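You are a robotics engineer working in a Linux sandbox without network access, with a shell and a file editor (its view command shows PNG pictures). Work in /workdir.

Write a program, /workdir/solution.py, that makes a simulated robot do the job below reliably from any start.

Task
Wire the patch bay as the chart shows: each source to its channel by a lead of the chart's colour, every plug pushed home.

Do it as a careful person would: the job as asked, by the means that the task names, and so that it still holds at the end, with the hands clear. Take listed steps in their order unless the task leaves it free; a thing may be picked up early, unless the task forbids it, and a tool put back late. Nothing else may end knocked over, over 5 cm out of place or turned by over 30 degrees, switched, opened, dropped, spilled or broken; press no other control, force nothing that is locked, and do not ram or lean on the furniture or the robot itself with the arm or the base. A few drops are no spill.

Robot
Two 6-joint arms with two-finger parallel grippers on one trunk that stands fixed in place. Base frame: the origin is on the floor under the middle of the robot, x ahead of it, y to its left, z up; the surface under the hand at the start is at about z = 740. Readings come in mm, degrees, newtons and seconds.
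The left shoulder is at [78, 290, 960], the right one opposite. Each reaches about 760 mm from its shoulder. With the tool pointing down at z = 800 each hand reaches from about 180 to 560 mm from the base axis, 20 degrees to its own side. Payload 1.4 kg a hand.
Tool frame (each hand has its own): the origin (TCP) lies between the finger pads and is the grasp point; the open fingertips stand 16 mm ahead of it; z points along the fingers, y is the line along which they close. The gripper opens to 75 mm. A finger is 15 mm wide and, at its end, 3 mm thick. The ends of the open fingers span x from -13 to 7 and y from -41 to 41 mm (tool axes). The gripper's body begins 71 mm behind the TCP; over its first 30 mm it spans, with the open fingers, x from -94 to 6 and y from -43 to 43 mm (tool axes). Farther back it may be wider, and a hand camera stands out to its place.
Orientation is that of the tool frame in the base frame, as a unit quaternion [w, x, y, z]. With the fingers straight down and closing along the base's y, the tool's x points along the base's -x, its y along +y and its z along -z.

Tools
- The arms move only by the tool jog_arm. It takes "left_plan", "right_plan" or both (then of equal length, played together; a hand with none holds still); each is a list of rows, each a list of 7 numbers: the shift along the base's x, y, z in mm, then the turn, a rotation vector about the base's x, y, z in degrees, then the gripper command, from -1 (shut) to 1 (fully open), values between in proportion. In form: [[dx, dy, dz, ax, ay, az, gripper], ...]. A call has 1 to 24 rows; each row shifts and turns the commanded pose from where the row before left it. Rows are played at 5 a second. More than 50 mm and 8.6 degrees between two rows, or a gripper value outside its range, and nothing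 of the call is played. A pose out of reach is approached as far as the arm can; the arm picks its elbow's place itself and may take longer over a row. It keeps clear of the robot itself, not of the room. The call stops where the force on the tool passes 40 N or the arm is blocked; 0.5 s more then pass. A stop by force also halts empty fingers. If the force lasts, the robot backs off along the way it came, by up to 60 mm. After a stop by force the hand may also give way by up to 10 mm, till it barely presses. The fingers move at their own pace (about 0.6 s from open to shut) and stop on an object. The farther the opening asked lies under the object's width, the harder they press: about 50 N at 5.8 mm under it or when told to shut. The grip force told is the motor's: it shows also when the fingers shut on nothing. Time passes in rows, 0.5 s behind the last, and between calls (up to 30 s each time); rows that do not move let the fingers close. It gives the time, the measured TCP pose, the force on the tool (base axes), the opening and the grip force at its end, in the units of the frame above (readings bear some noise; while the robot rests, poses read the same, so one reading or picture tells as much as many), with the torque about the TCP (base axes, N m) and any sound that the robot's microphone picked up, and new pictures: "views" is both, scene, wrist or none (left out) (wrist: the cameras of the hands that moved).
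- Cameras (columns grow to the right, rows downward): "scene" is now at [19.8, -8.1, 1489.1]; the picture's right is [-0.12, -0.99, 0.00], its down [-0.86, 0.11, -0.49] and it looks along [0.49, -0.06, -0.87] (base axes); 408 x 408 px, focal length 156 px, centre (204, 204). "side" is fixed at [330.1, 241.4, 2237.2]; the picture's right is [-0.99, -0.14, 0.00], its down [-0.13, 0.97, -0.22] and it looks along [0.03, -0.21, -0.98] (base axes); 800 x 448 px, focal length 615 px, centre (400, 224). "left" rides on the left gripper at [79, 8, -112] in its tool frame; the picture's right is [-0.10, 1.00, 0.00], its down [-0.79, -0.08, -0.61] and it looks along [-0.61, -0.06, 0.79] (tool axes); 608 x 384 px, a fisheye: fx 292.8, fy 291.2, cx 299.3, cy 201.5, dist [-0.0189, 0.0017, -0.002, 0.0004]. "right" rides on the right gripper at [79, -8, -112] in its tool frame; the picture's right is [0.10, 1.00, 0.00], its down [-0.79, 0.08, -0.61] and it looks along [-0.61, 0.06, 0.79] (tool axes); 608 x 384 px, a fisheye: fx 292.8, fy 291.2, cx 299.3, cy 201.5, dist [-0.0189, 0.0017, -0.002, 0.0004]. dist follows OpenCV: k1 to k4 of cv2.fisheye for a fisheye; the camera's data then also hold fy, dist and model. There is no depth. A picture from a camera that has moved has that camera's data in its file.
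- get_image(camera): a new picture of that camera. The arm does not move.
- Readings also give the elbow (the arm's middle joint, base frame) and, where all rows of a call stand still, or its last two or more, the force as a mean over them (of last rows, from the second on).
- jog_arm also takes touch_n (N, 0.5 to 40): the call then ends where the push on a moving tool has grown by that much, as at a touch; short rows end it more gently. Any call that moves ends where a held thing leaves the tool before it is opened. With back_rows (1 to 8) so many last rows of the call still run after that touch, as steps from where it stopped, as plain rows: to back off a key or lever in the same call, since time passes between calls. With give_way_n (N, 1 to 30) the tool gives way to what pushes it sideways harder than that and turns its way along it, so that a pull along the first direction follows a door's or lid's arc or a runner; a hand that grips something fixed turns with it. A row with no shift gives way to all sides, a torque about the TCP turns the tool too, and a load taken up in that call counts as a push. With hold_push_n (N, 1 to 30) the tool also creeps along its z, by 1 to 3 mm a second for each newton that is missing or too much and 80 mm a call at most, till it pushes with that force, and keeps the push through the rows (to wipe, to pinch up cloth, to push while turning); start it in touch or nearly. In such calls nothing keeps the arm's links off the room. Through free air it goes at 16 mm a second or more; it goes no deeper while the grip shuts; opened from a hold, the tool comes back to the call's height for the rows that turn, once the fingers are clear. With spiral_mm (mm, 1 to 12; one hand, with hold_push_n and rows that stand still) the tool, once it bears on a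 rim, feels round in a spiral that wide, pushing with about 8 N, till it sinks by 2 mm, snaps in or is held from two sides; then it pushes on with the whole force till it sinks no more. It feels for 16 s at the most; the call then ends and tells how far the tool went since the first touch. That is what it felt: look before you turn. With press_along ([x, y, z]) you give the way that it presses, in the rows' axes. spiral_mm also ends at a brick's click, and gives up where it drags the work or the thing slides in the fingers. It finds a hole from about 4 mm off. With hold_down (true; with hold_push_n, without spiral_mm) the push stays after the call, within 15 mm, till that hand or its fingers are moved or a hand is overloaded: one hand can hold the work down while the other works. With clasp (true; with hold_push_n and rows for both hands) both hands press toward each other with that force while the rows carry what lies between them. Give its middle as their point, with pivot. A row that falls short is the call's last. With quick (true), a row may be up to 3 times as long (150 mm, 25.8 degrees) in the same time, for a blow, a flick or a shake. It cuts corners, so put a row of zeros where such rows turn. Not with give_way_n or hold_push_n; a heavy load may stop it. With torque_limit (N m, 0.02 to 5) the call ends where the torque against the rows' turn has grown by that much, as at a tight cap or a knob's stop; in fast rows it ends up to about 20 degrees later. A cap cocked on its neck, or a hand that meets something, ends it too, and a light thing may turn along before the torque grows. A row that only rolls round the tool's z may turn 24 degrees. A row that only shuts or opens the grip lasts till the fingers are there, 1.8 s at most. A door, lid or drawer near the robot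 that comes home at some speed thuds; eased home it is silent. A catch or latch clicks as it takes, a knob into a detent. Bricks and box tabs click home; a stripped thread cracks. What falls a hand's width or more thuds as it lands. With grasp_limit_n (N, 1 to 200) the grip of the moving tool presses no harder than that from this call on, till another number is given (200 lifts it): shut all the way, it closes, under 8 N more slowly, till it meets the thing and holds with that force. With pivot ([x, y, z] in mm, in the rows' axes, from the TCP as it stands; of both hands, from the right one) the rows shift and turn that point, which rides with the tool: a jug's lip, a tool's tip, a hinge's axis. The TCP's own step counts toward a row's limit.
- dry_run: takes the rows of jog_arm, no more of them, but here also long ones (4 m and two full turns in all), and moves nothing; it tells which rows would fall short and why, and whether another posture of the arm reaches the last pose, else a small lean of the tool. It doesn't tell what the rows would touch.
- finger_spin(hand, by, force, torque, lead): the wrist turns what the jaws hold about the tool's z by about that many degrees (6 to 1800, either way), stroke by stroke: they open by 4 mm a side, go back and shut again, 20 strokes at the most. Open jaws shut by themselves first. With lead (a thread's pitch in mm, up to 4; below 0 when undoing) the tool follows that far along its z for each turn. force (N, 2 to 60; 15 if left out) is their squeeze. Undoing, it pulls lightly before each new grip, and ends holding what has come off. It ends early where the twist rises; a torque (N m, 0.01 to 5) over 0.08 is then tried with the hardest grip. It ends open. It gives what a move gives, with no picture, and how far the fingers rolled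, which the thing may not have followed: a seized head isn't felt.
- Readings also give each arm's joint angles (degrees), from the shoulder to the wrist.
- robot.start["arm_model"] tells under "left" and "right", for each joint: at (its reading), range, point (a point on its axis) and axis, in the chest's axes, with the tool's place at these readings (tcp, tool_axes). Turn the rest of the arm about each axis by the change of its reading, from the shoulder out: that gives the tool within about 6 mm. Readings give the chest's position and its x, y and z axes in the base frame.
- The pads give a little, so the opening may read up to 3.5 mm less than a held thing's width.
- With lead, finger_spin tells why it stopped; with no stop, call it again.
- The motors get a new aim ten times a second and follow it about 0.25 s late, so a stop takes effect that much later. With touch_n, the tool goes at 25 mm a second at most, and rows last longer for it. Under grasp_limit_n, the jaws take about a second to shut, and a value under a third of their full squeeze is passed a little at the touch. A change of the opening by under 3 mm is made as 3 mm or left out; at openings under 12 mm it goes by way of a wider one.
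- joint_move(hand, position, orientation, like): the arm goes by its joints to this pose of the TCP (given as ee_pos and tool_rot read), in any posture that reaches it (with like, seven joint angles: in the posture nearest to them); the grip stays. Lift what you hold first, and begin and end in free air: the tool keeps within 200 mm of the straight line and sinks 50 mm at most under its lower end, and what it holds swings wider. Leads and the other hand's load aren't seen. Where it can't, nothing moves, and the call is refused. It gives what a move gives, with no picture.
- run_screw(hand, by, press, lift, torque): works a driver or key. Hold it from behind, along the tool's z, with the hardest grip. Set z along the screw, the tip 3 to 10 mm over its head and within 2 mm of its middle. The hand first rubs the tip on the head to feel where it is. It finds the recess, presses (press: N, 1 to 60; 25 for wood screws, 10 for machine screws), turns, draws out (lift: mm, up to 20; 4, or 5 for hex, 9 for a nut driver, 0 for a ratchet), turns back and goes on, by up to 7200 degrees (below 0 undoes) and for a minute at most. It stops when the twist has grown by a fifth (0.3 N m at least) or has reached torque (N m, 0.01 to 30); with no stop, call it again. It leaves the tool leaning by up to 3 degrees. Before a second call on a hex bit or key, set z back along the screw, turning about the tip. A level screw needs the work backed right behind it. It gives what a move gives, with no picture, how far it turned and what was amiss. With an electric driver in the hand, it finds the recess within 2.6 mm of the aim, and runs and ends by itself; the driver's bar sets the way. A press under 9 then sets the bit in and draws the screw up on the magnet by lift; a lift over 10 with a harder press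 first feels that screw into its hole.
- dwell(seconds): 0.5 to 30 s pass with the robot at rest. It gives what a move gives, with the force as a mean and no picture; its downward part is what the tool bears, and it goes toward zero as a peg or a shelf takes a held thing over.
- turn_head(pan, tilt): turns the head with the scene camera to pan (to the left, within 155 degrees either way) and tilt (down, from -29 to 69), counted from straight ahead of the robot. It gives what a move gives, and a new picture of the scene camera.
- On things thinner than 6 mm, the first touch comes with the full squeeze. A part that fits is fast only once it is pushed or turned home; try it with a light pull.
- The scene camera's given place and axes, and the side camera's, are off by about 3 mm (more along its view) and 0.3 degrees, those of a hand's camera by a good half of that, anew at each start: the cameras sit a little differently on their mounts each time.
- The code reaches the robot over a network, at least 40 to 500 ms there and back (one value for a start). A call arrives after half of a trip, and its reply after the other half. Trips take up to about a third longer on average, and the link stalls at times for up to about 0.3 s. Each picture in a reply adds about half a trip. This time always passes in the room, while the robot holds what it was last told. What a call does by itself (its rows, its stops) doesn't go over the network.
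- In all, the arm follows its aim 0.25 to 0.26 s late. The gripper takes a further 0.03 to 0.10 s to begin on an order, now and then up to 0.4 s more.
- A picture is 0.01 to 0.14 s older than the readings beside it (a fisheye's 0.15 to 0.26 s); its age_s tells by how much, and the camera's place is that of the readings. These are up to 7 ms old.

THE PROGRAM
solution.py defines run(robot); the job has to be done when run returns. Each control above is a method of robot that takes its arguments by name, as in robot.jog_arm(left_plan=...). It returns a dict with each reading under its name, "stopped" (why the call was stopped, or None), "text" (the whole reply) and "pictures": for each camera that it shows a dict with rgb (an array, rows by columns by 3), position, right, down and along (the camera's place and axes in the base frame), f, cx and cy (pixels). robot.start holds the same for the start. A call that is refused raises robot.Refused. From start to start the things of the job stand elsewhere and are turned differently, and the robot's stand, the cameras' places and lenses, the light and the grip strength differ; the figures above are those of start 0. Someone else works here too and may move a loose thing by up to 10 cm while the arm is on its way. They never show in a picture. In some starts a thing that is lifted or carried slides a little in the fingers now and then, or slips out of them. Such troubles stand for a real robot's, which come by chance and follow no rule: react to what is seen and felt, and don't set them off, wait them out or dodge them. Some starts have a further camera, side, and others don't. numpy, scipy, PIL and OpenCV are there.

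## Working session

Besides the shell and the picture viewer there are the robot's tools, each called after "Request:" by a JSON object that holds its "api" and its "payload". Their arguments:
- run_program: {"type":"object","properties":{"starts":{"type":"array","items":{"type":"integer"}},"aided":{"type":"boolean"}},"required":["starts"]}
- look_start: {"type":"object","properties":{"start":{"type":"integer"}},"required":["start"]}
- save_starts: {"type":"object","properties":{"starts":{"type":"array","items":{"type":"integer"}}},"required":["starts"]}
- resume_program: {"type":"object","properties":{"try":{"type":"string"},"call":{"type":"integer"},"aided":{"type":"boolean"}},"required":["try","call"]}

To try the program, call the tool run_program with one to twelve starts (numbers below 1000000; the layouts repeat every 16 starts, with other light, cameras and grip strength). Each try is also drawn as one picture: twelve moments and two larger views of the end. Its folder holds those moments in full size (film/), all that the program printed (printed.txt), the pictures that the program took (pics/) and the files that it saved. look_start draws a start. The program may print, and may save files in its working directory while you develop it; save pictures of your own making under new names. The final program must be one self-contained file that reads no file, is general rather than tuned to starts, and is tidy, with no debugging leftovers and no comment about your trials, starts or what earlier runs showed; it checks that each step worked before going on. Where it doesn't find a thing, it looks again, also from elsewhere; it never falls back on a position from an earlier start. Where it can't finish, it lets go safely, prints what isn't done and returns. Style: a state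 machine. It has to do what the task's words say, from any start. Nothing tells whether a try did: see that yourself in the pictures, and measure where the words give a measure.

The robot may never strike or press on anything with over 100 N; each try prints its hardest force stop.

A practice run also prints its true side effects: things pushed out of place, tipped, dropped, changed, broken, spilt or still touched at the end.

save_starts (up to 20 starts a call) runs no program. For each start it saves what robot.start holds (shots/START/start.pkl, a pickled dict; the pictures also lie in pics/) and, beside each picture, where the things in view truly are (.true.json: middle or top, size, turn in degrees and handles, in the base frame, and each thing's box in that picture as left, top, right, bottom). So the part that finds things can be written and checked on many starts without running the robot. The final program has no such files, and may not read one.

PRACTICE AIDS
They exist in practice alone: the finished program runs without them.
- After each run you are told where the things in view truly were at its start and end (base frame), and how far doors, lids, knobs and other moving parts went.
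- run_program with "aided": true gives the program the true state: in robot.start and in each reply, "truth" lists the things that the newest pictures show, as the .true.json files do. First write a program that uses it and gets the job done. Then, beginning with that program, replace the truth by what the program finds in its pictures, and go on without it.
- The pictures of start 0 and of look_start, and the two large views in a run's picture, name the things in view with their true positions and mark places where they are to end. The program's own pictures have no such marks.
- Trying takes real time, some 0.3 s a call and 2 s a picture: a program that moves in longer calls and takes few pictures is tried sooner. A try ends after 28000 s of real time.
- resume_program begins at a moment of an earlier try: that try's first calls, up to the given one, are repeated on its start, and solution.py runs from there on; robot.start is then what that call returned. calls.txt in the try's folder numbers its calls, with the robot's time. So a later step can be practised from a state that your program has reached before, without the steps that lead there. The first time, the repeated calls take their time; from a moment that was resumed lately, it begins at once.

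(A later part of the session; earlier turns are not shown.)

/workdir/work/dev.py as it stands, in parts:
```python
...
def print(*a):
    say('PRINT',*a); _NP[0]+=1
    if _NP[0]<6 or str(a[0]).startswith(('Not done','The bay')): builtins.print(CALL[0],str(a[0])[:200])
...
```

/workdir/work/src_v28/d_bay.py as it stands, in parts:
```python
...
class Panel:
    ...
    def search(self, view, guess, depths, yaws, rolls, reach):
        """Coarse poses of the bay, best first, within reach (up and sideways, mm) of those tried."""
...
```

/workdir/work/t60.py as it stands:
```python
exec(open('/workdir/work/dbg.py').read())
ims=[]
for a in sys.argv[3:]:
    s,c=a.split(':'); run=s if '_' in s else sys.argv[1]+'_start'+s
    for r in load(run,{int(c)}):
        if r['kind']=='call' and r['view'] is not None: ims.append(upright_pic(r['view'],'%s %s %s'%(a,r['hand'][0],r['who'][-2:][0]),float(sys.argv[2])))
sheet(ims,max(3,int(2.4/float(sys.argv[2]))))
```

```bash
cd /workdir && awk -F'[[ ]' '$2>=170 && $2<=256' runs/030_start804/out.txt | cut -c1-250 | sed 's/the commanded pose is now the measured one//; s/  */ /g' | head -130
```

```text
[170 487s] l carry/move/follow/feel_way [444.5 223.9 971.3] [-65.5 46.7 0.7] lag [-0.1 -0.6 -1.7 -0.7 1.4 1.9] F [-1.0, -0.1, -2.3] w 12.5 
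[171 491s] l carry_state/carry/move/follow [ 444.5 122.8 1161.7] [-24.8 53.4 0.2] lag [ 0.4 -1.3 0.6 -2.1 0.8 0.8] F [3.0, -0.3, 2.6] w 12.5 
[172 496s] l carry_state/carry/move/follow [ 454. 75.3 1099.3] [-30.9 54.1 -0.7] lag [ 0.9 0.7 0.9 -1.5 0.2 -0.3] F [0.39, 0.48, 2.0] w 12.5 
[173 501s] l carry_state/lay/move/follow [399.4 -84.9 879.4] [ 0.6 41.2 -46.4] lag [ 0.4 1.1 0.6 -1.2 0.4 0.5] F [0.24, 0.73, 2.46] w 12.5 PIC 
[173 501s] STATE enter_state
[174 505s] l enter_state/enter/move/follow [ 408.1 -130.9 784.8] [ -1. 43.6 -46.8] lag [ 0.5 1.3 -1. -1.1 0.4 0.7] F [-1.49, 3.79, 3.14] w 12.5 PIC 
[175 508s] l enter_state/enter/settle [ 422.4 -131.4 786.5] [ -1.3 43.3 -47.4] lag [-0.3 1.4 -1.2 1. -0.4 -0.5] F [-3.59, 3.37, 2.48] w 12.5 PIC 
[175 508s] TIP 13 [-8.2 -3.3 -0.8] held [ 1.7 0.8 -0.3] pitch -0.0 yaw -0.2 q 0.73 dir [-3.9 1.2] bay [ 494.5 -134.6 797.1] 1.7
[176 511s] l enter_state/enter/settle [ 425.8 -130.6 787.8] [ 2.2 42. -46.8] lag [-0.4 1.3 -1. 0.6 -0.8 -0.7] F [-4.01, 3.48, 2.14] w 12.5 PIC 
[176 511s] TIP 13 [-5. 0.2 -0.4] held [ 1.7 0.8 -0.3] pitch -0.0 yaw -0.1 q 0.74 dir [ 0.3 -0.2] bay [ 494.8 -134.4 797. ] 1.9
[177 513s] l enter_state/enter [ 435.5 -128.7 788.8] [ 2.1 42. -46.9] lag [-0.3 1.6 -1.4 0.8 -0.6 -0.6] F [-4.4, 4.2, 2.7] w 12.5 
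[178 515s] l enter_state/enter/press [ 441.8 -127.8 784.8] [ 2. 40.8 -46.4] lag [-1.9 0.4 -1.4 -2.7 4.3 -0.4] F [-5.9, 0.06, -0.77] w 12.5 PIC 
[178 515s] TIP 13 [13.2 -0.4 0. ] held [ 2. 0.8 -0.3] pitch 0.0 yaw -0.2 q 0.74 dir [-0.5 -0.2] bay [ 492.9 -132.8 792.7] 1.3
[178 515s] STATE seat_state
[179 520s] r seat/hold_bay/move/follow [ 549.5 -247.8 897.6] [88.7 9.4 -0.9] lag [-0.1 1.9 -1.5 -0.4 0.4 0.1] F [-9.4, -2.4, -2.8] w 0.0 
[180 522s] r seat/hold_bay/move/follow [ 545. -249.3 859. ] [89.1 9.5 0.1] lag [-0.7 2.1 1.4 -2.8 -1. -1.7] F [2.6, 1.1, 8.0] w 0.0 
[181 524s] r seat_state/seat/hold_bay/press [ 541.9 -248.7 847.9] [89.1 9.3 1.1] lag [-0.5 10.4 4.1 -0.5 -1.1 -0.9] F [0.6, 0.3, 28.0] w 0.0 
[182 528s] l seat_state/seat/press [ 456.1 -124.5 783.2] [ 1.8 41.9 -46.3] lag [-4.6 -0.8 -2.7 -8.2 12.4 -0.3] F [-14.82, 1.07, 1.33] w 12.5 PIC 
[182 528s] TIP 13 [23.4 -0.7 -0.1] held [ 1.7 0.8 -0.3] pitch -0.4 yaw -0.2 q 0.72 dir [-0.9 -0.1] bay [ 496.9 -129.4 791.7] 1.8
[183 533s] l seat_state/seat/press [ 464. -121.8 783. ] [ 1.3 43.3 -45. ] lag [ -7. -0.6 -4.1 -12.3 15.2 -0.1] F [-25.24, 0.83, 2.66] w 12.5 PIC 
[183 533s] TIP 13 [28.3 -0.5 0.3] held [ 1.8 0.8 -0.3] pitch -0.0 yaw -0.3 q 0.73 dir [-0.1 1.5] bay [ 500. -126.3 792.2] 2.1
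[184 537s] l seat_state/seat/press [ 469.5 -120.8 783.3] [ 2.3 43.7 -44.9] lag [ -8. -0.9 -4.9 -13.4 16.5 -0.5] F [-31.92, 4.0, 3.78] w 12.5 PIC 
[184 537s] TIP 13 [31.1 -0.4 0.2] held [ 1.8 0.8 -0.5] pitch -0.5 yaw -0.2 q 0.71 dir [1.6 1.9] bay [ 502.9 -124.3 792.7] 2.1
[185 542s] l seat_state/seat/press [ 469.6 -121.3 783.2] [ 2.9 43.4 -45. ] lag [ -7.8 -0.4 -5.4 -12.4 16. -1.3] F [-33.4, 6.12, 5.02] w 12.5 PIC 
[185 542s] TIP 13 [31.2 -0.3 0.2] held [ 1.5 0.8 -0.4] pitch -0.5 yaw -0.3 q 0.73 dir [2.1 1.6] bay [ 502.7 -124.5 792.5] 2.1
[186 544s] l seat_state/seat/let_go_bay/relax [ 461.1 -130.8 782.9] [ 2.1 42.5 -45.5] lag [-1. -0.2 0.3 -0.3 0.8 -0.5] F [-5.0, 2.7, 5.1] w 12.5 
[187 545s] l seat_state/seat/let_go_bay/relax [ 462.5 -130.1 783.2] [ 0.9 43.9 -44.7] lag [-0.1 -0.1 0.1 -0.1 0. -0. ] F [-5.2, 4.8, 4.3] w 12.5 
[188 546s] r seat_state/seat/let_go_bay/relax [ 549. -247.7 858.8] [90. 9.3 -1.4] lag [-0.1 1.6 -0.3 0.2 -0.2 -0.1] F [-1.9, 0.8, 3.9] w 0.0 
[189 547s] r seat_state/seat/let_go_bay/relax [ 548.7 -247.1 859.5] [90.8 9.6 -1.3] lag [-0. 0.1 0. 0. -0. 0. ] F [8.7, 1.5, 3.5] w 0.0 
[190 553s] r seat/let_go_bay/move/follow [ 302.1 -484.6 1016.3] [-15. 15.7 -0.8] lag [-0.3 -1.3 2. -1.7 0.6 0.9] F [4.6, -1.5, 3.1] w 0.0 
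[190 553s] STATE check_state
[191 555s] l check_state/release/grip [ 461.7 -125.9 779.1] [ 0.5 44.3 -42.7] lag [-0.2 0. -0.1 -0.6 -0.3 0.3] F [-3.18, 3.81, 2.1] w 21.1 
[192 557s] l check_state/release/follow [434.8 -91. 834.1] [ 0.5 44.2 -42.4] lag [ 0.3 -1.6 0.6 0.9 0.4 0.5] F [3.08, -2.43, -2.87] w 21.6 PIC 
[192 557s] DEPTH 13 29.418391135078537
[193 562s] l view_jack/travel/move/follow [395.7 -31.7 901.2] [-1.2 42.7 -0.8] lag [ 0.6 1.2 0.7 0.1 1.1 -0.2] F [-0.89, 1.38, 1.82] w 21.6 PIC 
[193 562s] DEPTH 13 27.956026129395525
[193 562s] STATE shove_state
[194 566s] l view_jack/travel/move/follow [393.4 -86.2 895.6] [ 0.5 41. -47. ] lag [-0.2 1. 1.3 -1.5 -0.4 0.3] F [-0.12, -0.42, 2.46] w 21.6 PIC 
[195 570s] l shove/reach_for/move/follow [438.7 -92.4 810.8] [ -0.5 42.3 -46.8] lag [-0.5 1.4 -1.1 -1.2 -0.6 -0.8] F [-3.7, 2.5, 3.0] w 24.4 
[196 572s] l shove_state/shove/reach_for/settle [ 442.4 -117.1 795.5] [ -0.9 43.5 -47.4] lag [ 0.4 1.4 -0.5 -0.9 0.5 0.4] F [-2.42, 3.41, 2.63] w 24.4 PIC 
[197 575s] l shove_state/shove/reach_for/settle [ 437.5 -134.8 779.1] [ -1.8 44.1 -47.7] lag [ 0.6 1.9 -1.1 1.8 0.3 0.5] F [-3.6, 5.8, 5.1] w 24.4 
[198 577s] l shove_state/shove/grip [ 437.2 -137.8 778.9] [ -1.1 43.5 -48.5] lag [ 0.4 1.4 -0.7 2. 0.3 0.1] F [-2.64, 4.04, 3.45] w 8.8 
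[199 582s] r shove/hold_bay/move/follow [ 555.1 -250.6 899.1] [89.6 9.5 -1.5] lag [ 0.2 0.4 1.6 -1.6 0.4 0.5] F [-10.8, -2.1, -1.9] w 0.0 
[200 584s] r shove/hold_bay/move/follow [ 545.4 -253.3 859.7] [89.5 9.8 -0.3] lag [-0.2 0. 0.1 -1.9 -0.8 -0.8] F [4.4, 0.5, 3.2] w 0.0 
[201 586s] r shove_state/shove/hold_bay/press [ 542.5 -252.8 848.9] [89.5 9.6 0.8] lag [-0.5 10. 4.9 -0.7 -0.9 -0.7] F [-0.1, 0.9, 27.8] w 0.0 
[202 588s] l shove_state/shove/press [ 441.2 -135. 775.8] [ 2.1 40.9 -48.8] lag [-1.7 1.4 -2.2 -1.4 3.2 -0.5] F [-10.4, 4.7, 3.8] w 11.9 
[203 592s] l shove_state/shove/press [ 445.3 -132.4 776.3] [ 1.8 41.2 -48.4] lag [-4.6 1. -4.2 -6.3 10.2 -0.3] F [-22.8, 9.4, 9.0] w 8.6 
[204 595s] l shove_state/shove/press [ 443.5 -135.1 777.4] [ 0.1 41.8 -48. ] lag [-6.9 0.7 -5.2 -9.5 14.6 -0.8] F [-3.6, 1.6, 2.0] w 8.6 stopped in row 14 (left hand): the force on the tool passed its limit at 40 N (the readings are from after
[204 595s] PRINT SHOVE: the left arm: stopped in row 14 (left hand): the force on the tool passed its limit at 40 N (the readings are from after the stop); 
[204 595s] STATE recover_state
[205 597s] l recover_state/let_go_bay/relax [ 442.2 -135.7 776.9] [ -0.1 41.6 -47.8] lag [-0. 0. 0. -0.1 0.1 0. ] F [-2.6, 0.67, 2.08] w 8.6 
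[206 598s] l recover_state/let_go_bay/relax [ 442.9 -135.5 777.4] [ 0.1 41.7 -47.9] lag [-0. 0. -0. -0. -0. -0.] F [-2.8, 1.0, 2.1] w 8.6 
[207 600s] r recover_state/let_go_bay/relax [ 547.9 -251.9 858.3] [90.9 10.2 -0.8] lag [ 0. -0. 0.1 -0.1 0. 0. ] F [0.6, -0.2, 5.1] w 0.0 
[208 601s] r recover_state/let_go_bay/relax [ 548.7 -251.9 858.3] [90.8 10.3 -1.1] lag [ 0. 0.1 -0.2 0.1 0. 0. ] F [-5.3, -0.3, 1.9] w 0.0 
[209 606s] r recover_state/let_go_bay/move/follow [ 294.9 -484.5 1001.5] [-15.1 15.1 0.4] lag [ 0.8 -0.7 -1.9 2.4 1.8 1.8] F [2.6, -1.4, 0.8] w 0.0 
[210 608s] l recover_state/release/grip [ 443.2 -134.6 776.8] [ -1.4 42.8 -47.1] lag [ 0. 0. -0. 0. -0. 0.3] F [-2.15, 0.84, 0.44] w 21.3 
[211 610s] l recover_state/release/follow [423.2 -87.3 826.8] [ -0.5 43.7 -44.8] lag [ 1.1 -1.6 0.2 1.8 -0.5 -0.2] F [3.4, -2.7, -3.0] w 21.6 PIC 
[211 610s] STATE check_state
[212 612s] l check_state/view_jack/travel/follow [427.4 -80.5 902.1] [ -0.1 44.8 -43.2] lag [ 0.9 -1.1 -1.3 1.5 -0.2 -0.2] F [0.7, -0.6, -2.6] w 21.6 
[213 613s] l view_jack/travel/restate_aim/restate_aim [423.9 -84.8 902.8] [ -0.1 44.3 -43.4] lag [ 0.3 -1.1 -1. 1. -0.3 -0.4] F [-0.1, 1.1, -2.9] w 21.6 
[213 613s] SYNC left True 
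[214 616s] l view_jack/travel/move/follow [388.7 -28.4 893.1] [-1.6 41.2 0.5] lag [ 0.3 1.5 0.1 -0.3 1.1 -0.3] F [-0.14, 0.28, 2.28] w 21.6 PIC 
[214 616s] DEPTH 13 27.528539478746836
[214 616s] STATE regrip_state
[215 621s] l view_jack/travel/move/follow [389.4 -85.3 890.2] [ 0.6 40.6 -46.3] lag [-0.5 1.4 0.7 -1.6 -0.7 0.4] F [-0.33, -0.45, 2.78] w 21.6 PIC 
[216 624s] l regrip/reach_for/move/follow [459.7 -83.1 815.1] [ -0.6 42.7 -46.5] lag [-0.4 1.4 -1.3 -0.9 -0.9 -0.7] F [-4.9, 2.8, 3.5] w 24.4 
[217 627s] l regrip_state/regrip/reach_for/settle [ 463.6 -104.5 798.3] [ 0. 44.3 -45.7] lag [ 0.2 1.8 -1. -1.3 -1.1 0.6] F [-6.64, 6.15, 5.17] w 24.4 PIC 
[218 630s] l regrip_state/regrip/reach_for/settle [ 473.7 -113.4 795.7] [ 0.7 49.3 -44.6] lag [-0. 4. -1.8 1.8 -6.6 1.5] F [-17.1, 13.9, 15.3] w 24.2 
[219 632s] l regrip_state/regrip/grip [ 470.5 -117.5 787.4] [ 0.7 47.5 -45.1] lag [ 0. 2.7 -1. 1.8 -4.9 1. ] F [-11.65, 8.86, 9.89] w 0.0 PIC 
[219 632s] PRINT REGRIP: the yellow plug doesn't show between the fingers
[219 632s] STATE recover_state
[220 634s] l recover_state/relax [ 471.1 -115.2 786.5] [ 2.9 46.2 -45.2] lag [ 0. 0.2 -0. -0.2 -0.6 0. ] F [-2.3, 0.5, 2.0] w 0.0 
[221 635s] l recover_state/relax [ 471.4 -116. 787.3] [ 2.1 46.7 -45.4] lag [ 0. -0. -0. 0.1 -0.1 0.1] F [-2.3, 0.1, 1.4] w 0.0 
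[222 637s] l recover_state/release/grip [ 470.1 -116.7 790.6] [ 1.6 47.4 -44.6] lag [-0.3 0.6 -0.1 -0.2 -0.6 0.2] F [-1.84, 1.12, 1.72] w 20.9 
[223 639s] l recover_state/release/follow [441.9 -79.2 839.2] [ 1.8 46.2 -43.5] lag [ 0.1 -2. 0.7 1.5 -0.4 -0.5] F [3.22, -3.27, -2.75] w 20.9 PIC 
[223 639s] STATE check_state
[224 643s] l view_jack/travel/move/follow [391.8 -26.3 885.2] [-0.5 40.7 0.8] lag [ 0.2 1. 0.5 -0.8 0.7 -0.6] F [0.44, 0.45, 1.93] w 20.9 PIC 
[224 643s] DEPTH 13 27.76258798467569
[224 643s] STATE shove_state
[225 648s] l view_jack/travel/move/follow [391.3 -85.6 883.7] [ 1.8 39.7 -46.6] lag [-0.4 1.1 0.8 -1.2 -0.7 0.5] F [-0.33, -0.49, 2.88] w 20.9 PIC 
[226 651s] l shove/reach_for/move/follow [442.5 -94.4 805.6] [ -1. 42.8 -46.5] lag [-0.4 1.4 -0.7 -1.7 -0.6 -0.6] F [-2.7, 1.7, 2.2] w 24.0 
[227 654s] l shove_state/shove/reach_for/settle [ 445.4 -115.2 788.7] [ 0.9 42. -48.4] lag [ 0.4 1.5 -1. -0.8 0.4 0.2] F [-2.71, 4.32, 3.66] w 24.0 PIC 
[228 656s] l shove_state/shove/reach_for/settle [ 439.9 -133.5 778.5] [ -0.1 43.4 -46.8] lag [ 0.5 2.1 -1. 1.6 -0.2 0.3] F [-3.9, 6.0, 4.8] w 24.0 
[229 658s] l shove_state/shove/grip [ 439.5 -137. 780.1] [ 0.3 43.1 -47.8] lag [ 0.3 1.8 -0.7 1.9 -0.1 0.1] F [-2.8, 4.96, 4.41] w 8.1 
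[230 659s] r shove/hold_bay/restate_aim/restate_aim [ 291.2 -482. 1004.6] [-16. 14. -0.1] lag [ 0.4 -0.6 -1.3 1. 0.6 0.8] F [-1.0, 0.1, -2.4] w 0.0 
[230 659s] SYNC right True 
[231 664s] r shove/hold_bay/move/follow [ 553.2 -271. 896.3] [89.9 9.6 -1.5] lag [ 0.2 1.6 -1.3 -0.1 0.5 0.7] F [-9.5, -1.3, -2.3] w 0.0 
[232 666s] r shove/hold_bay/move/follow [ 549.2 -271.7 858.7] [89.3 9.7 -0.6] lag [-0.4 1.7 1.9 -2.3 -0.9 0.4] F [1.7, 0.4, 10.7] w 0.0 
[233 668s] r shove_state/shove/hold_bay/press [ 544.3 -271.8 847.1] [86.8 9.6 1. ] lag [-0.4 10.1 4.8 -0.5 -0.9 -0.6] F [0.1, 1.4, 28.9] w 0.0 
[234 669s] l shove_state/shove/press [ 441.2 -135.8 776. ] [ 2.8 40.5 -47.8] lag [-1.9 1.6 -2.1 -1.6 2.9 -0.4] F [-10.7, 5.9, 5.0] w 8.6 
[235 673s] l shove_state/shove/press [ 445.3 -131.6 775.1] [ -0.2 42.6 -45.7] lag [-4.6 1.3 -4.1 -6.7 10.2 0.3] F [-24.8, 11.4, 10.5] w 8.6 
[236 675s] l shove_state/shove/press [ 443.7 -135.3 777.3] [ 0.3 42. -46.7] lag [-7. 0.9 -5.2 -9.5 14.3 -0.9] F [-2.4, 1.2, 1.9] w 8.6 stopped in row 4 (left hand): the held thing left the tool; 
[236 675s] PRINT SHOVE: the left arm: stopped in row 4 (left hand): the held thing left the tool; 
[236 675s] STATE recover_state
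[237 677s] l recover_state/let_go_bay/relax [ 443.4 -135.6 777.4] [ 0.4 42. -46.8] lag [-0.1 -0. -0. 0. -0. -0. ] F [-2.57, 0.65, 2.1] w 8.6 
[238 678s] l recover_state/let_go_bay/relax [ 443.3 -135.6 777.2] [ 0.3 41.9 -46.7] lag [-0. -0. 0. -0. -0. -0.] F [-2.2, 1.5, 1.7] w 8.6 
[239 680s] r recover_state/let_go_bay/relax [ 549.7 -270.4 858. ] [88.1 10.3 -0.9] lag [0. 0. 0. 0. 0. 0.] F [-2.16, -0.05, 4.51] w 0.0 
[240 680s] r recover_state/let_go_bay/relax [ 549.7 -270.4 858. ] [88.1 10.3 -0.9] lag [0. 0. 0. 0. 0. 0.] F [-2.18, 0.15, 4.44] w 0.0 
[241 686s] r recover_state/let_go_bay/move/follow [ 303.4 -487.5 1001.6] [-15.1 16.7 -0. ] lag [ 0.4 -1.1 -1.6 1.2 1.9 1.4] F [3.5, -1.9, 3.4] w 0.0 
[242 687s] l recover_state/release/grip [ 442.6 -135. 776.2] [ 0.4 41.4 -46.6] lag [ 0.1 0. 0. -0.1 0.2 -0. ] F [-0.84, -0.74, -0.05] w 20.5 
[243 690s] l recover_state/release/follow [422.5 -89.4 825.7] [ 1.7 41.8 -44.6] lag [ 0.9 -1.9 0.6 1.3 -0.7 -0.3] F [2.75, -2.36, -3.25] w 20.7 PIC 
[243 690s] STATE check_state
[244 692s] l check_state/view_jack/travel/follow [426.8 -82.5 901.6] [ 1.3 43.7 -43. ] lag [ 0.8 -1.1 -1.7 2.2 -0.5 -0.1] F [0.9, -0.5, -3.0] w 20.7 
[245 692s] l view_jack/travel/restate_aim/restate_aim [423.5 -86. 902.2] [ 1.3 43.2 -43. ] lag [ 0.3 -1.1 -1.3 1.5 -0.4 -0.2] F [-0.9, 0.9, -1.9] w 20.7 
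[245 692s] SYNC left True 
[246 696s] l view_jack/travel/move/follow [389.5 -26.8 890.7] [-1. 40.9 1. ] lag [ 0.4 1.1 0.5 -0.8 0.5 -0.4] F [0.06, 0.59, 2.24] w 20.7 PIC 
[246 696s] DEPTH 13 27.729114665341797
[246 696s] STATE regrip_state
[247 701s] l view_jack/travel/move/follow [389.2 -84.5 887. ] [ 0.5 40.8 -46.2] lag [-0.5 1.3 0.3 -0.7 -0.8 0.4] F [-0.73, -0.3, 2.62] w 20.7 PIC 
[248 704s] l regrip/reach_for/move/follow [460.4 -83.3 812.6] [ -0.8 42.5 -45.9] lag [-0.4 1.3 -0.8 -1.4 -0.7 -0.4] F [-4.2, 3.0, 2.7] w 23.5 
[249 707s] l regrip_state/regrip/reach_for/settle [ 464. -102. 797.] [ 0.3 44.1 -45.3] lag [ 0.2 2.2 -1.2 -1.5 -1.4 0.6] F [-8.6, 6.93, 6.74] w 23.5 PIC 
[250 709s] l regrip_state/regrip/reach_for/settle [ 475.1 -109.9 794.6] [ 2. 48.5 -44.3] lag [ 0.2 4.6 -2.2 0.9 -7.2 0.9] F [-20.9, 15.9, 16.3] w 23.5 
[251 710s] l regrip_state/regrip/grip [ 473.2 -119. 792.6] [ 1.8 47.3 -45.4] lag [-0.1 3.6 -0.7 0.9 -6.5 1.5] F [-21.16, 14.93, 16.62] w 12.5 PIC stopped in row 1 (left hand): the force on the tool passed its limit at 40 N (the readings are 
[251 710s] PRINT REGRIP: the left arm: stopped in row 1 (left hand): the force on the tool passed its limit at 40 N (the readings are from after the stop); 
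[251 710s] STATE recover_state
[252 712s] l recover_state/relax [ 473.8 -118.5 793.3] [ 2.9 46.9 -46.1] lag [ 0. 0. -0.2 0.1 -0.1 -0.2] F [1.58, -1.79, -0.35] w 0.0 
[253 713s] l recover_state/relax [ 473. -118.3 792.3] [ 2.1 47.1 -45.5] lag [0. 0. 0. 0. 0. 0.] F [2.0, -1.6, -0.9] w 0.0 
[254 715s] l recover_state/release/grip [ 472.5 -119.4 793.6] [ 1.4 48.2 -45.1] lag [-0.3 0.1 -0.1 0.1 -0.3 0.1] F [-0.39, -2.04, 0.53] w 20.9 
[255 717s] l recover_state/release/follow [445.5 -77.6 843. ] [ 2.5 46.4 -44.6] lag [ 0.7 -1.6 0.1 0.7 0.9 -0.8] F [3.31, -3.03, -2.77] w 20.9 PIC 
[255 717s] STATE check_state
[256 719s] l check_state/view_jack/travel/follow [448. -76.2 906.3] [ 2.7 46.7 -44.5] lag [ 0.4 -1.1 -2. 0.8 0.1 -0.7] F [-0.3, 1.0, -3.1] w 20.9 
```

```bash
cd /workdir && grep -E "PIC" runs/030_start804/out.txt | awk -F'[[ ]' '$2>=170 && $2<=292 {printf "804:%s ", $2}' > /tmp/pl; cat /tmp/pl; timeout 200 python3 work/t60.py 030 0.6 $(cut -d' ' -f3-18 /tmp/pl)
```

```text
804:173 804:174 804:175 804:176 804:178 804:182 804:183 804:184 804:185 804:192 804:193 804:194 804:196 804:211 804:214 804:215 804:217 804:219 804:223 804:224 804:225 804:227 804:243 804:246 804:247 804:249 804:251 804:255 804:258 804:259 804:261 804:278 804:281 804:282 804:284 804:286 804:290 804:291 804:292 
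```

View /workdir/work/m.png

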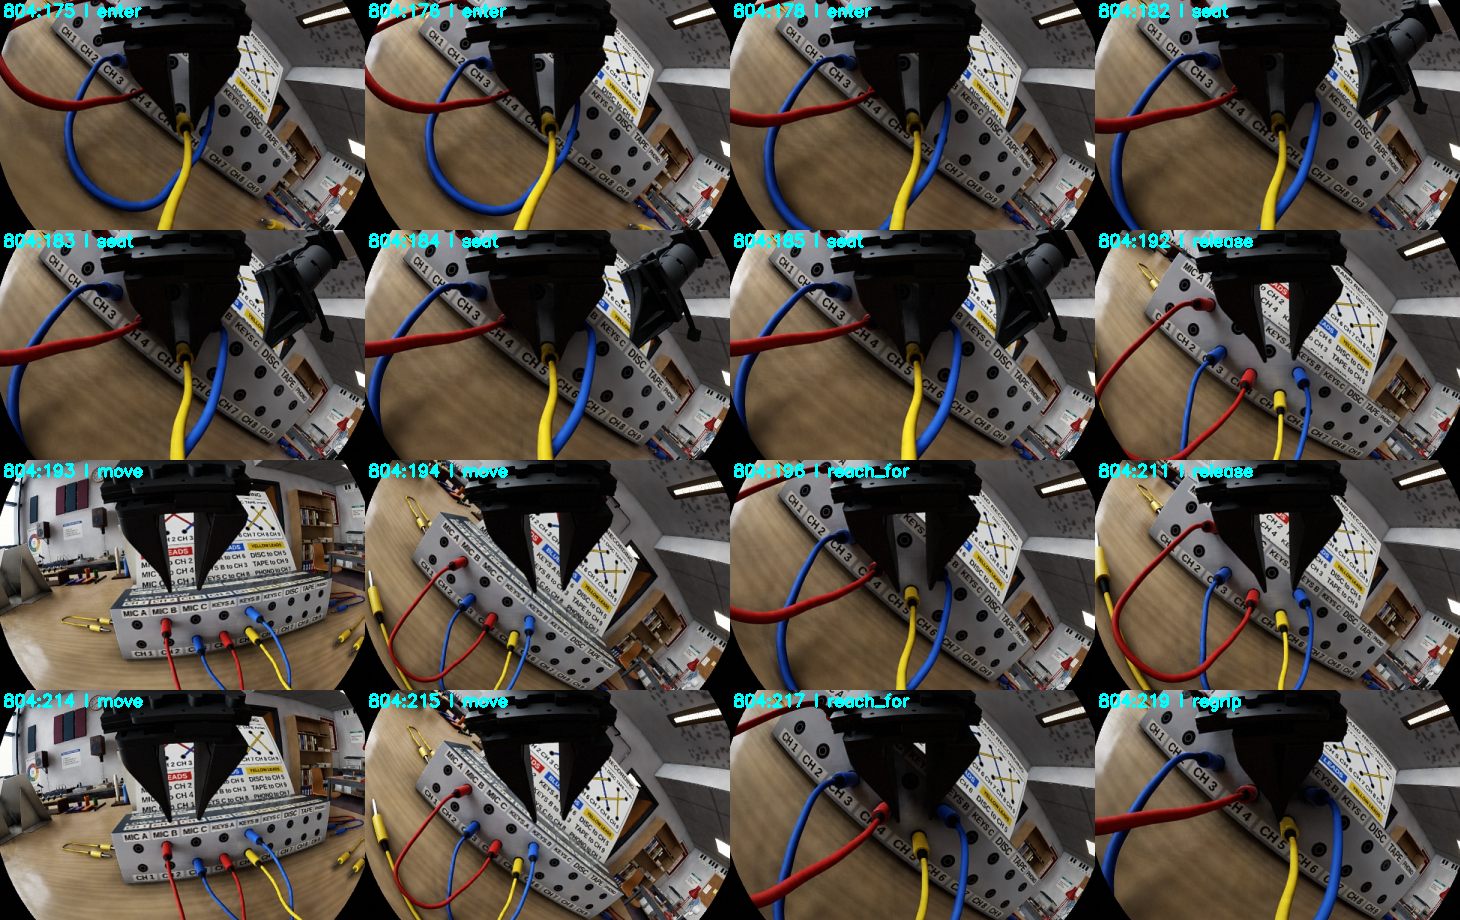

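```bash
cd /workdir && cat > work/t94.py <<'E'
import re,glob,collections,numpy as np,sys
rows=[]
for d in sorted(sum([glob.glob('/workdir/runs/%s_*'%r) for r in sys.argv[1:]],[])):
    filled=set(); cur=None; recs={}; insp=False; fin=collections.defaultdict(list)
    for l in open(d+'/out.txt'):
        m=re.search(r'MOVE ([UL])(\d)([lr])([+-]\d+)',l)
        if m:
            j=int(m[2])-1+9*(m[1]=='L'); roll=int(m[4]); s=int(np.sign(roll))
            cur=recs[j]=dict(run=d[-12:].replace('_start',':'),j=j,name=m[1]+m[2]+m[3]+m[4],roll=roll,up=j-9 in filled,side=bool(s) and j+s in filled and (j+s)//9==j//9,extra=0,sb=0,D=[])
        if 'STATE inspect' in l: insp=True
        if cur and not insp:
            if 'STATE shove' in l or 'STATE regrip' in l: cur['extra']+=1
            if re.search('PRINT (SEAT|SHOVE|REGRIP|ENTER)',l): cur['sb']+=1
        m=re.search(r'DEPTH (\d+) ([\d.]+)',l)
        if m and not insp and cur: cur['D'].append(float(m[2])); filled.add(int(m[1]))
        if m and insp: fin[int(m[1])].append(float(m[2]))
    med=np.median([np.median(v) for v in fin.values()]) if fin else 0
    for j,r in recs.items():
        if r['D']: r['fin']=np.median(fin[j])-med if fin[j] else np.nan; rows.append(r)
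g=collections.defaultdict(list)
for r in rows: g[r['j']//9,abs(r['roll']),r['up'],r['side']].append(r)
for k in sorted(g):
    v=g[k]; print(k,len(v),'extra>0: %d'%sum(r['extra']>0 for r in v),'extra>1: %d'%sum(r['extra']>1 for r in v),'setbacks',sum(r['sb'] for r in v),'last D<29.2: %d'%sum(r['D'][-1]<29.2 for r in v),'fin %.2f min %.1f'%(np.nanmean([r['fin'] for r in v]),np.nanmin([r['fin'] for r in v])))
for r in rows:
    if r['extra']>1 or r['fin']<-1.2 or r['side'] and r['up']: print(r['run'],r['name'],'up'*r['up'],'side'*r['side'],r['extra'],r['sb'],np.round(r['D'],1)[-3:],'%.1f'%r['fin'])
E
python3 work/t94.py 025 028 030 2>/dev/null
```

```text
(0, 0, False, False) 304 extra>0: 11 extra>1: 2 setbacks 30 last D<29.2: 0 fin -0.18 min -1.4
(0, 22, False, False) 5 extra>0: 0 extra>1: 0 setbacks 0 last D<29.2: 0 fin 0.09 min -0.4
(0, 22, False, True) 3 extra>0: 0 extra>1: 0 setbacks 0 last D<29.2: 0 fin -0.46 min -0.6
(0, 47, False, False) 2 extra>0: 0 extra>1: 0 setbacks 0 last D<29.2: 0 fin 0.00 min -0.4
(0, 47, False, True) 5 extra>0: 0 extra>1: 0 setbacks 2 last D<29.2: 0 fin -0.25 min -0.8
(1, 0, False, False) 179 extra>0: 14 extra>1: 3 setbacks 5 last D<29.2: 0 fin 0.21 min -0.9
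(1, 22, False, False) 4 extra>0: 0 extra>1: 0 setbacks 0 last D<29.2: 0 fin 0.29 min 0.1
(1, 47, True, False) 72 extra>0: 11 extra>1: 0 setbacks 19 last D<29.2: 0 fin -0.02 min -1.0
(1, 47, True, True) 66 extra>0: 20 extra>1: 3 setbacks 28 last D<29.2: 1 fin 0.01 min -2.3
025:480 L4r+47 up side 1 1 [29.2 29.8 30.6] -0.1
025:480 L2l-47 up side 0 0 [32.2 30.8] 0.3
025:481 L6l-47 up side 1 1 [24.8 31.2 30.1] 0.3
025:481 L2l-47 up side 0 0 [32. 31.] 0.8
025:483 L2l-47 up side 0 0 [32.2 30.9] 0.8
025:484 U7r+0   2 0 [26.7 27.7 30.2] -1.1
025:484 L2l-47 up side 0 0 [31.5 30.6] 0.4
025:485 U7r+0   0 0 [30.9] -1.3
025:485 U5r+0   0 0 [29.9] -1.4
025:487 L5l-47 up side 2 2 [28.4 31.  29.9] -0.6
025:487 L7r+47 up side 0 0 [28.8 30.5] -0.5
025:488 L2l-47 up side 0 0 [32.1 30.6] 0.7
025:490 L2l-47 up side 0 0 [30.6] 0.5
025:491 U6r+0   2 0 [28.  28.2 30.5] 0.1
025:491 L6l-47 up side 0 0 [31.9 30.5] 0.4
025:491 L7r+47 up side 0 0 [30.5 29.9] 0.0
025:491 L2l-47 up side 0 0 [31.7 30.6] 0.2
025:492 L9r+0   2 0 [24.9 25.7 29.7] 0.2
025:492 L4l-47 up side 1 1 [28.3 31.8 30.4] -0.1
025:492 L2l-47 up side 0 1 [29.8] -0.8
025:494 L4l-47 up side 0 0 [31.8 30.2] -0.0
025:494 L2l-47 up side 0 0 [31.8 30.5] 0.3
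025:495 L2l-47 up side 0 0 [31.7 30.7] 0.3
028:640 L4r+47 up side 0 0 [29.1 30. ] -0.3
028:640 L2l-47 up side 0 0 [31.4 30.7] 0.2
028:641 L6r-47 up side 0 0 [31.9 30.2] 0.4
028:641 L2l-47 up side 0 0 [31.9 30.7] 0.7
028:642 L4r-47 up side 0 0 [31.3 30.7] -0.0
028:642 L2l-47 up side 0 1 [30.7] -0.2
028:643 L5r+47 up side 0 0 [29.1 29.9] -0.1
028:643 L2l-47 up side 0 0 [30.3 29.3] -1.8
028:646 L2l-47 up side 0 0 [31.1 30.5] -0.2
028:647 L5l-47 up side 0 0 [31.6 30.5] 0.1
028:647 L7r+47 up side 1 1 [25.4 28.3 30.2] 0.1
028:647 L2l-47 up side 1 0 [10.2 31.7 30.4] -0.1
028:649 L4r-47 up side 1 1 [17.7 31.1 29.8] 0.2
028:649 L2l-47 up side 0 0 [31.5 30.1] 0.2
028:650 L2l-47 up side 0 0 [31.1 30.4] 0.6
028:651 L6l-47 up side 1 1 [28.6 32.6 31. ] 0.1
028:651 L7r+47 up side 0 1 [30.7] 0.0
028:651 L4r-47 up side 0 0 [31.1 30.4] -0.3
028:651 L2l-47 up side 1 0 [26.4 31.2 30. ] 0.2
028:652 L4l-47 up side 1 2 [22.1 30.5] -0.1
028:652 L2l-47 up side 0 0 [32.2 30.8] 0.1
028:653 L4r+47 up side 0 0 [30.9 30.5] -0.4
028:653 L7r-47 up side 1 1 [27.5 30.8 30.6] 0.3
028:654 L4r-47 up side 0 1 [30.3] -0.0
028:654 L2l-47 up side 0 0 [32.  30.8] 0.2
030:802 L2l-47 up side 1 0 [27.7 31.4 30.2] 0.1
030:803 L5r+47 up side 1 1 [25.9 28.5 30. ] -0.0
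030:803 L7r+47 up side 1 1 [28.6 29.  29.8] -0.1
030:803 L2l-47 up side 1 1 [24.8 31.9 30.8] 0.3
030:804 L5l-47 up side 6 6 [27.8 27.6 28.1] -2.3
030:804 L2l-47 up side 0 0 [32.5 30.7] 0.0
030:806 L6r+0   2 0 [27.6 28.7 29.3] 0.0
030:806 L7r+47 up side 1 0 [29.2 28.2 30.4] -0.2
030:806 L2l-47 up side 0 0 [31.3 30.5] 0.9
030:807 L5l-47 up side 3 2 [28.5 31.5 30.3] 0.3
030:807 L7r+47 up side 1 1 [27.9 28.9 30. ] 0.3
030:807 L2l-47 up side 0 0 [30.4 29.3] -0.7
030:808 L4r+47 up side 0 0 [29.5 30.6] -0.3
030:808 L2l-47 up side 0 0 [32.4 30.9] 0.0
030:810 U3l+0   0 0 [30.1] -1.2
030:810 L2l-47 up side 0 0 [31.9 30.5] 0.4
030:811 L4l-47 up side 0 0 [32.1 29.9] -0.3
030:811 L2l-47 up side 0 0 [31.9 30.6] 0.4
030:811 L7r+47 up side 0 0 [30.6 30.2] -0.0
030:813 L4r+47 up side 0 0 [29.4 30.6] -0.4
030:813 L2l-47 up side 0 0 [32.1 30.7] -0.0
030:814 L7r+0   2 0 [24.1 24.2 29.9] 0.1
030:814 L4r-47 up side 1 1 [25.4 30.4 30.1] -0.1
030:814 L2l-47 up side 0 0 [31.8 30.7] 0.2
030:815 L5r+47 up side 0 0 [29.8 30.3] -0.2
030:815 U7r+0   0 0 [30.1] -1.4
030:815 L7r+47 up side 0 0 [29.3 30.5] -0.3
```

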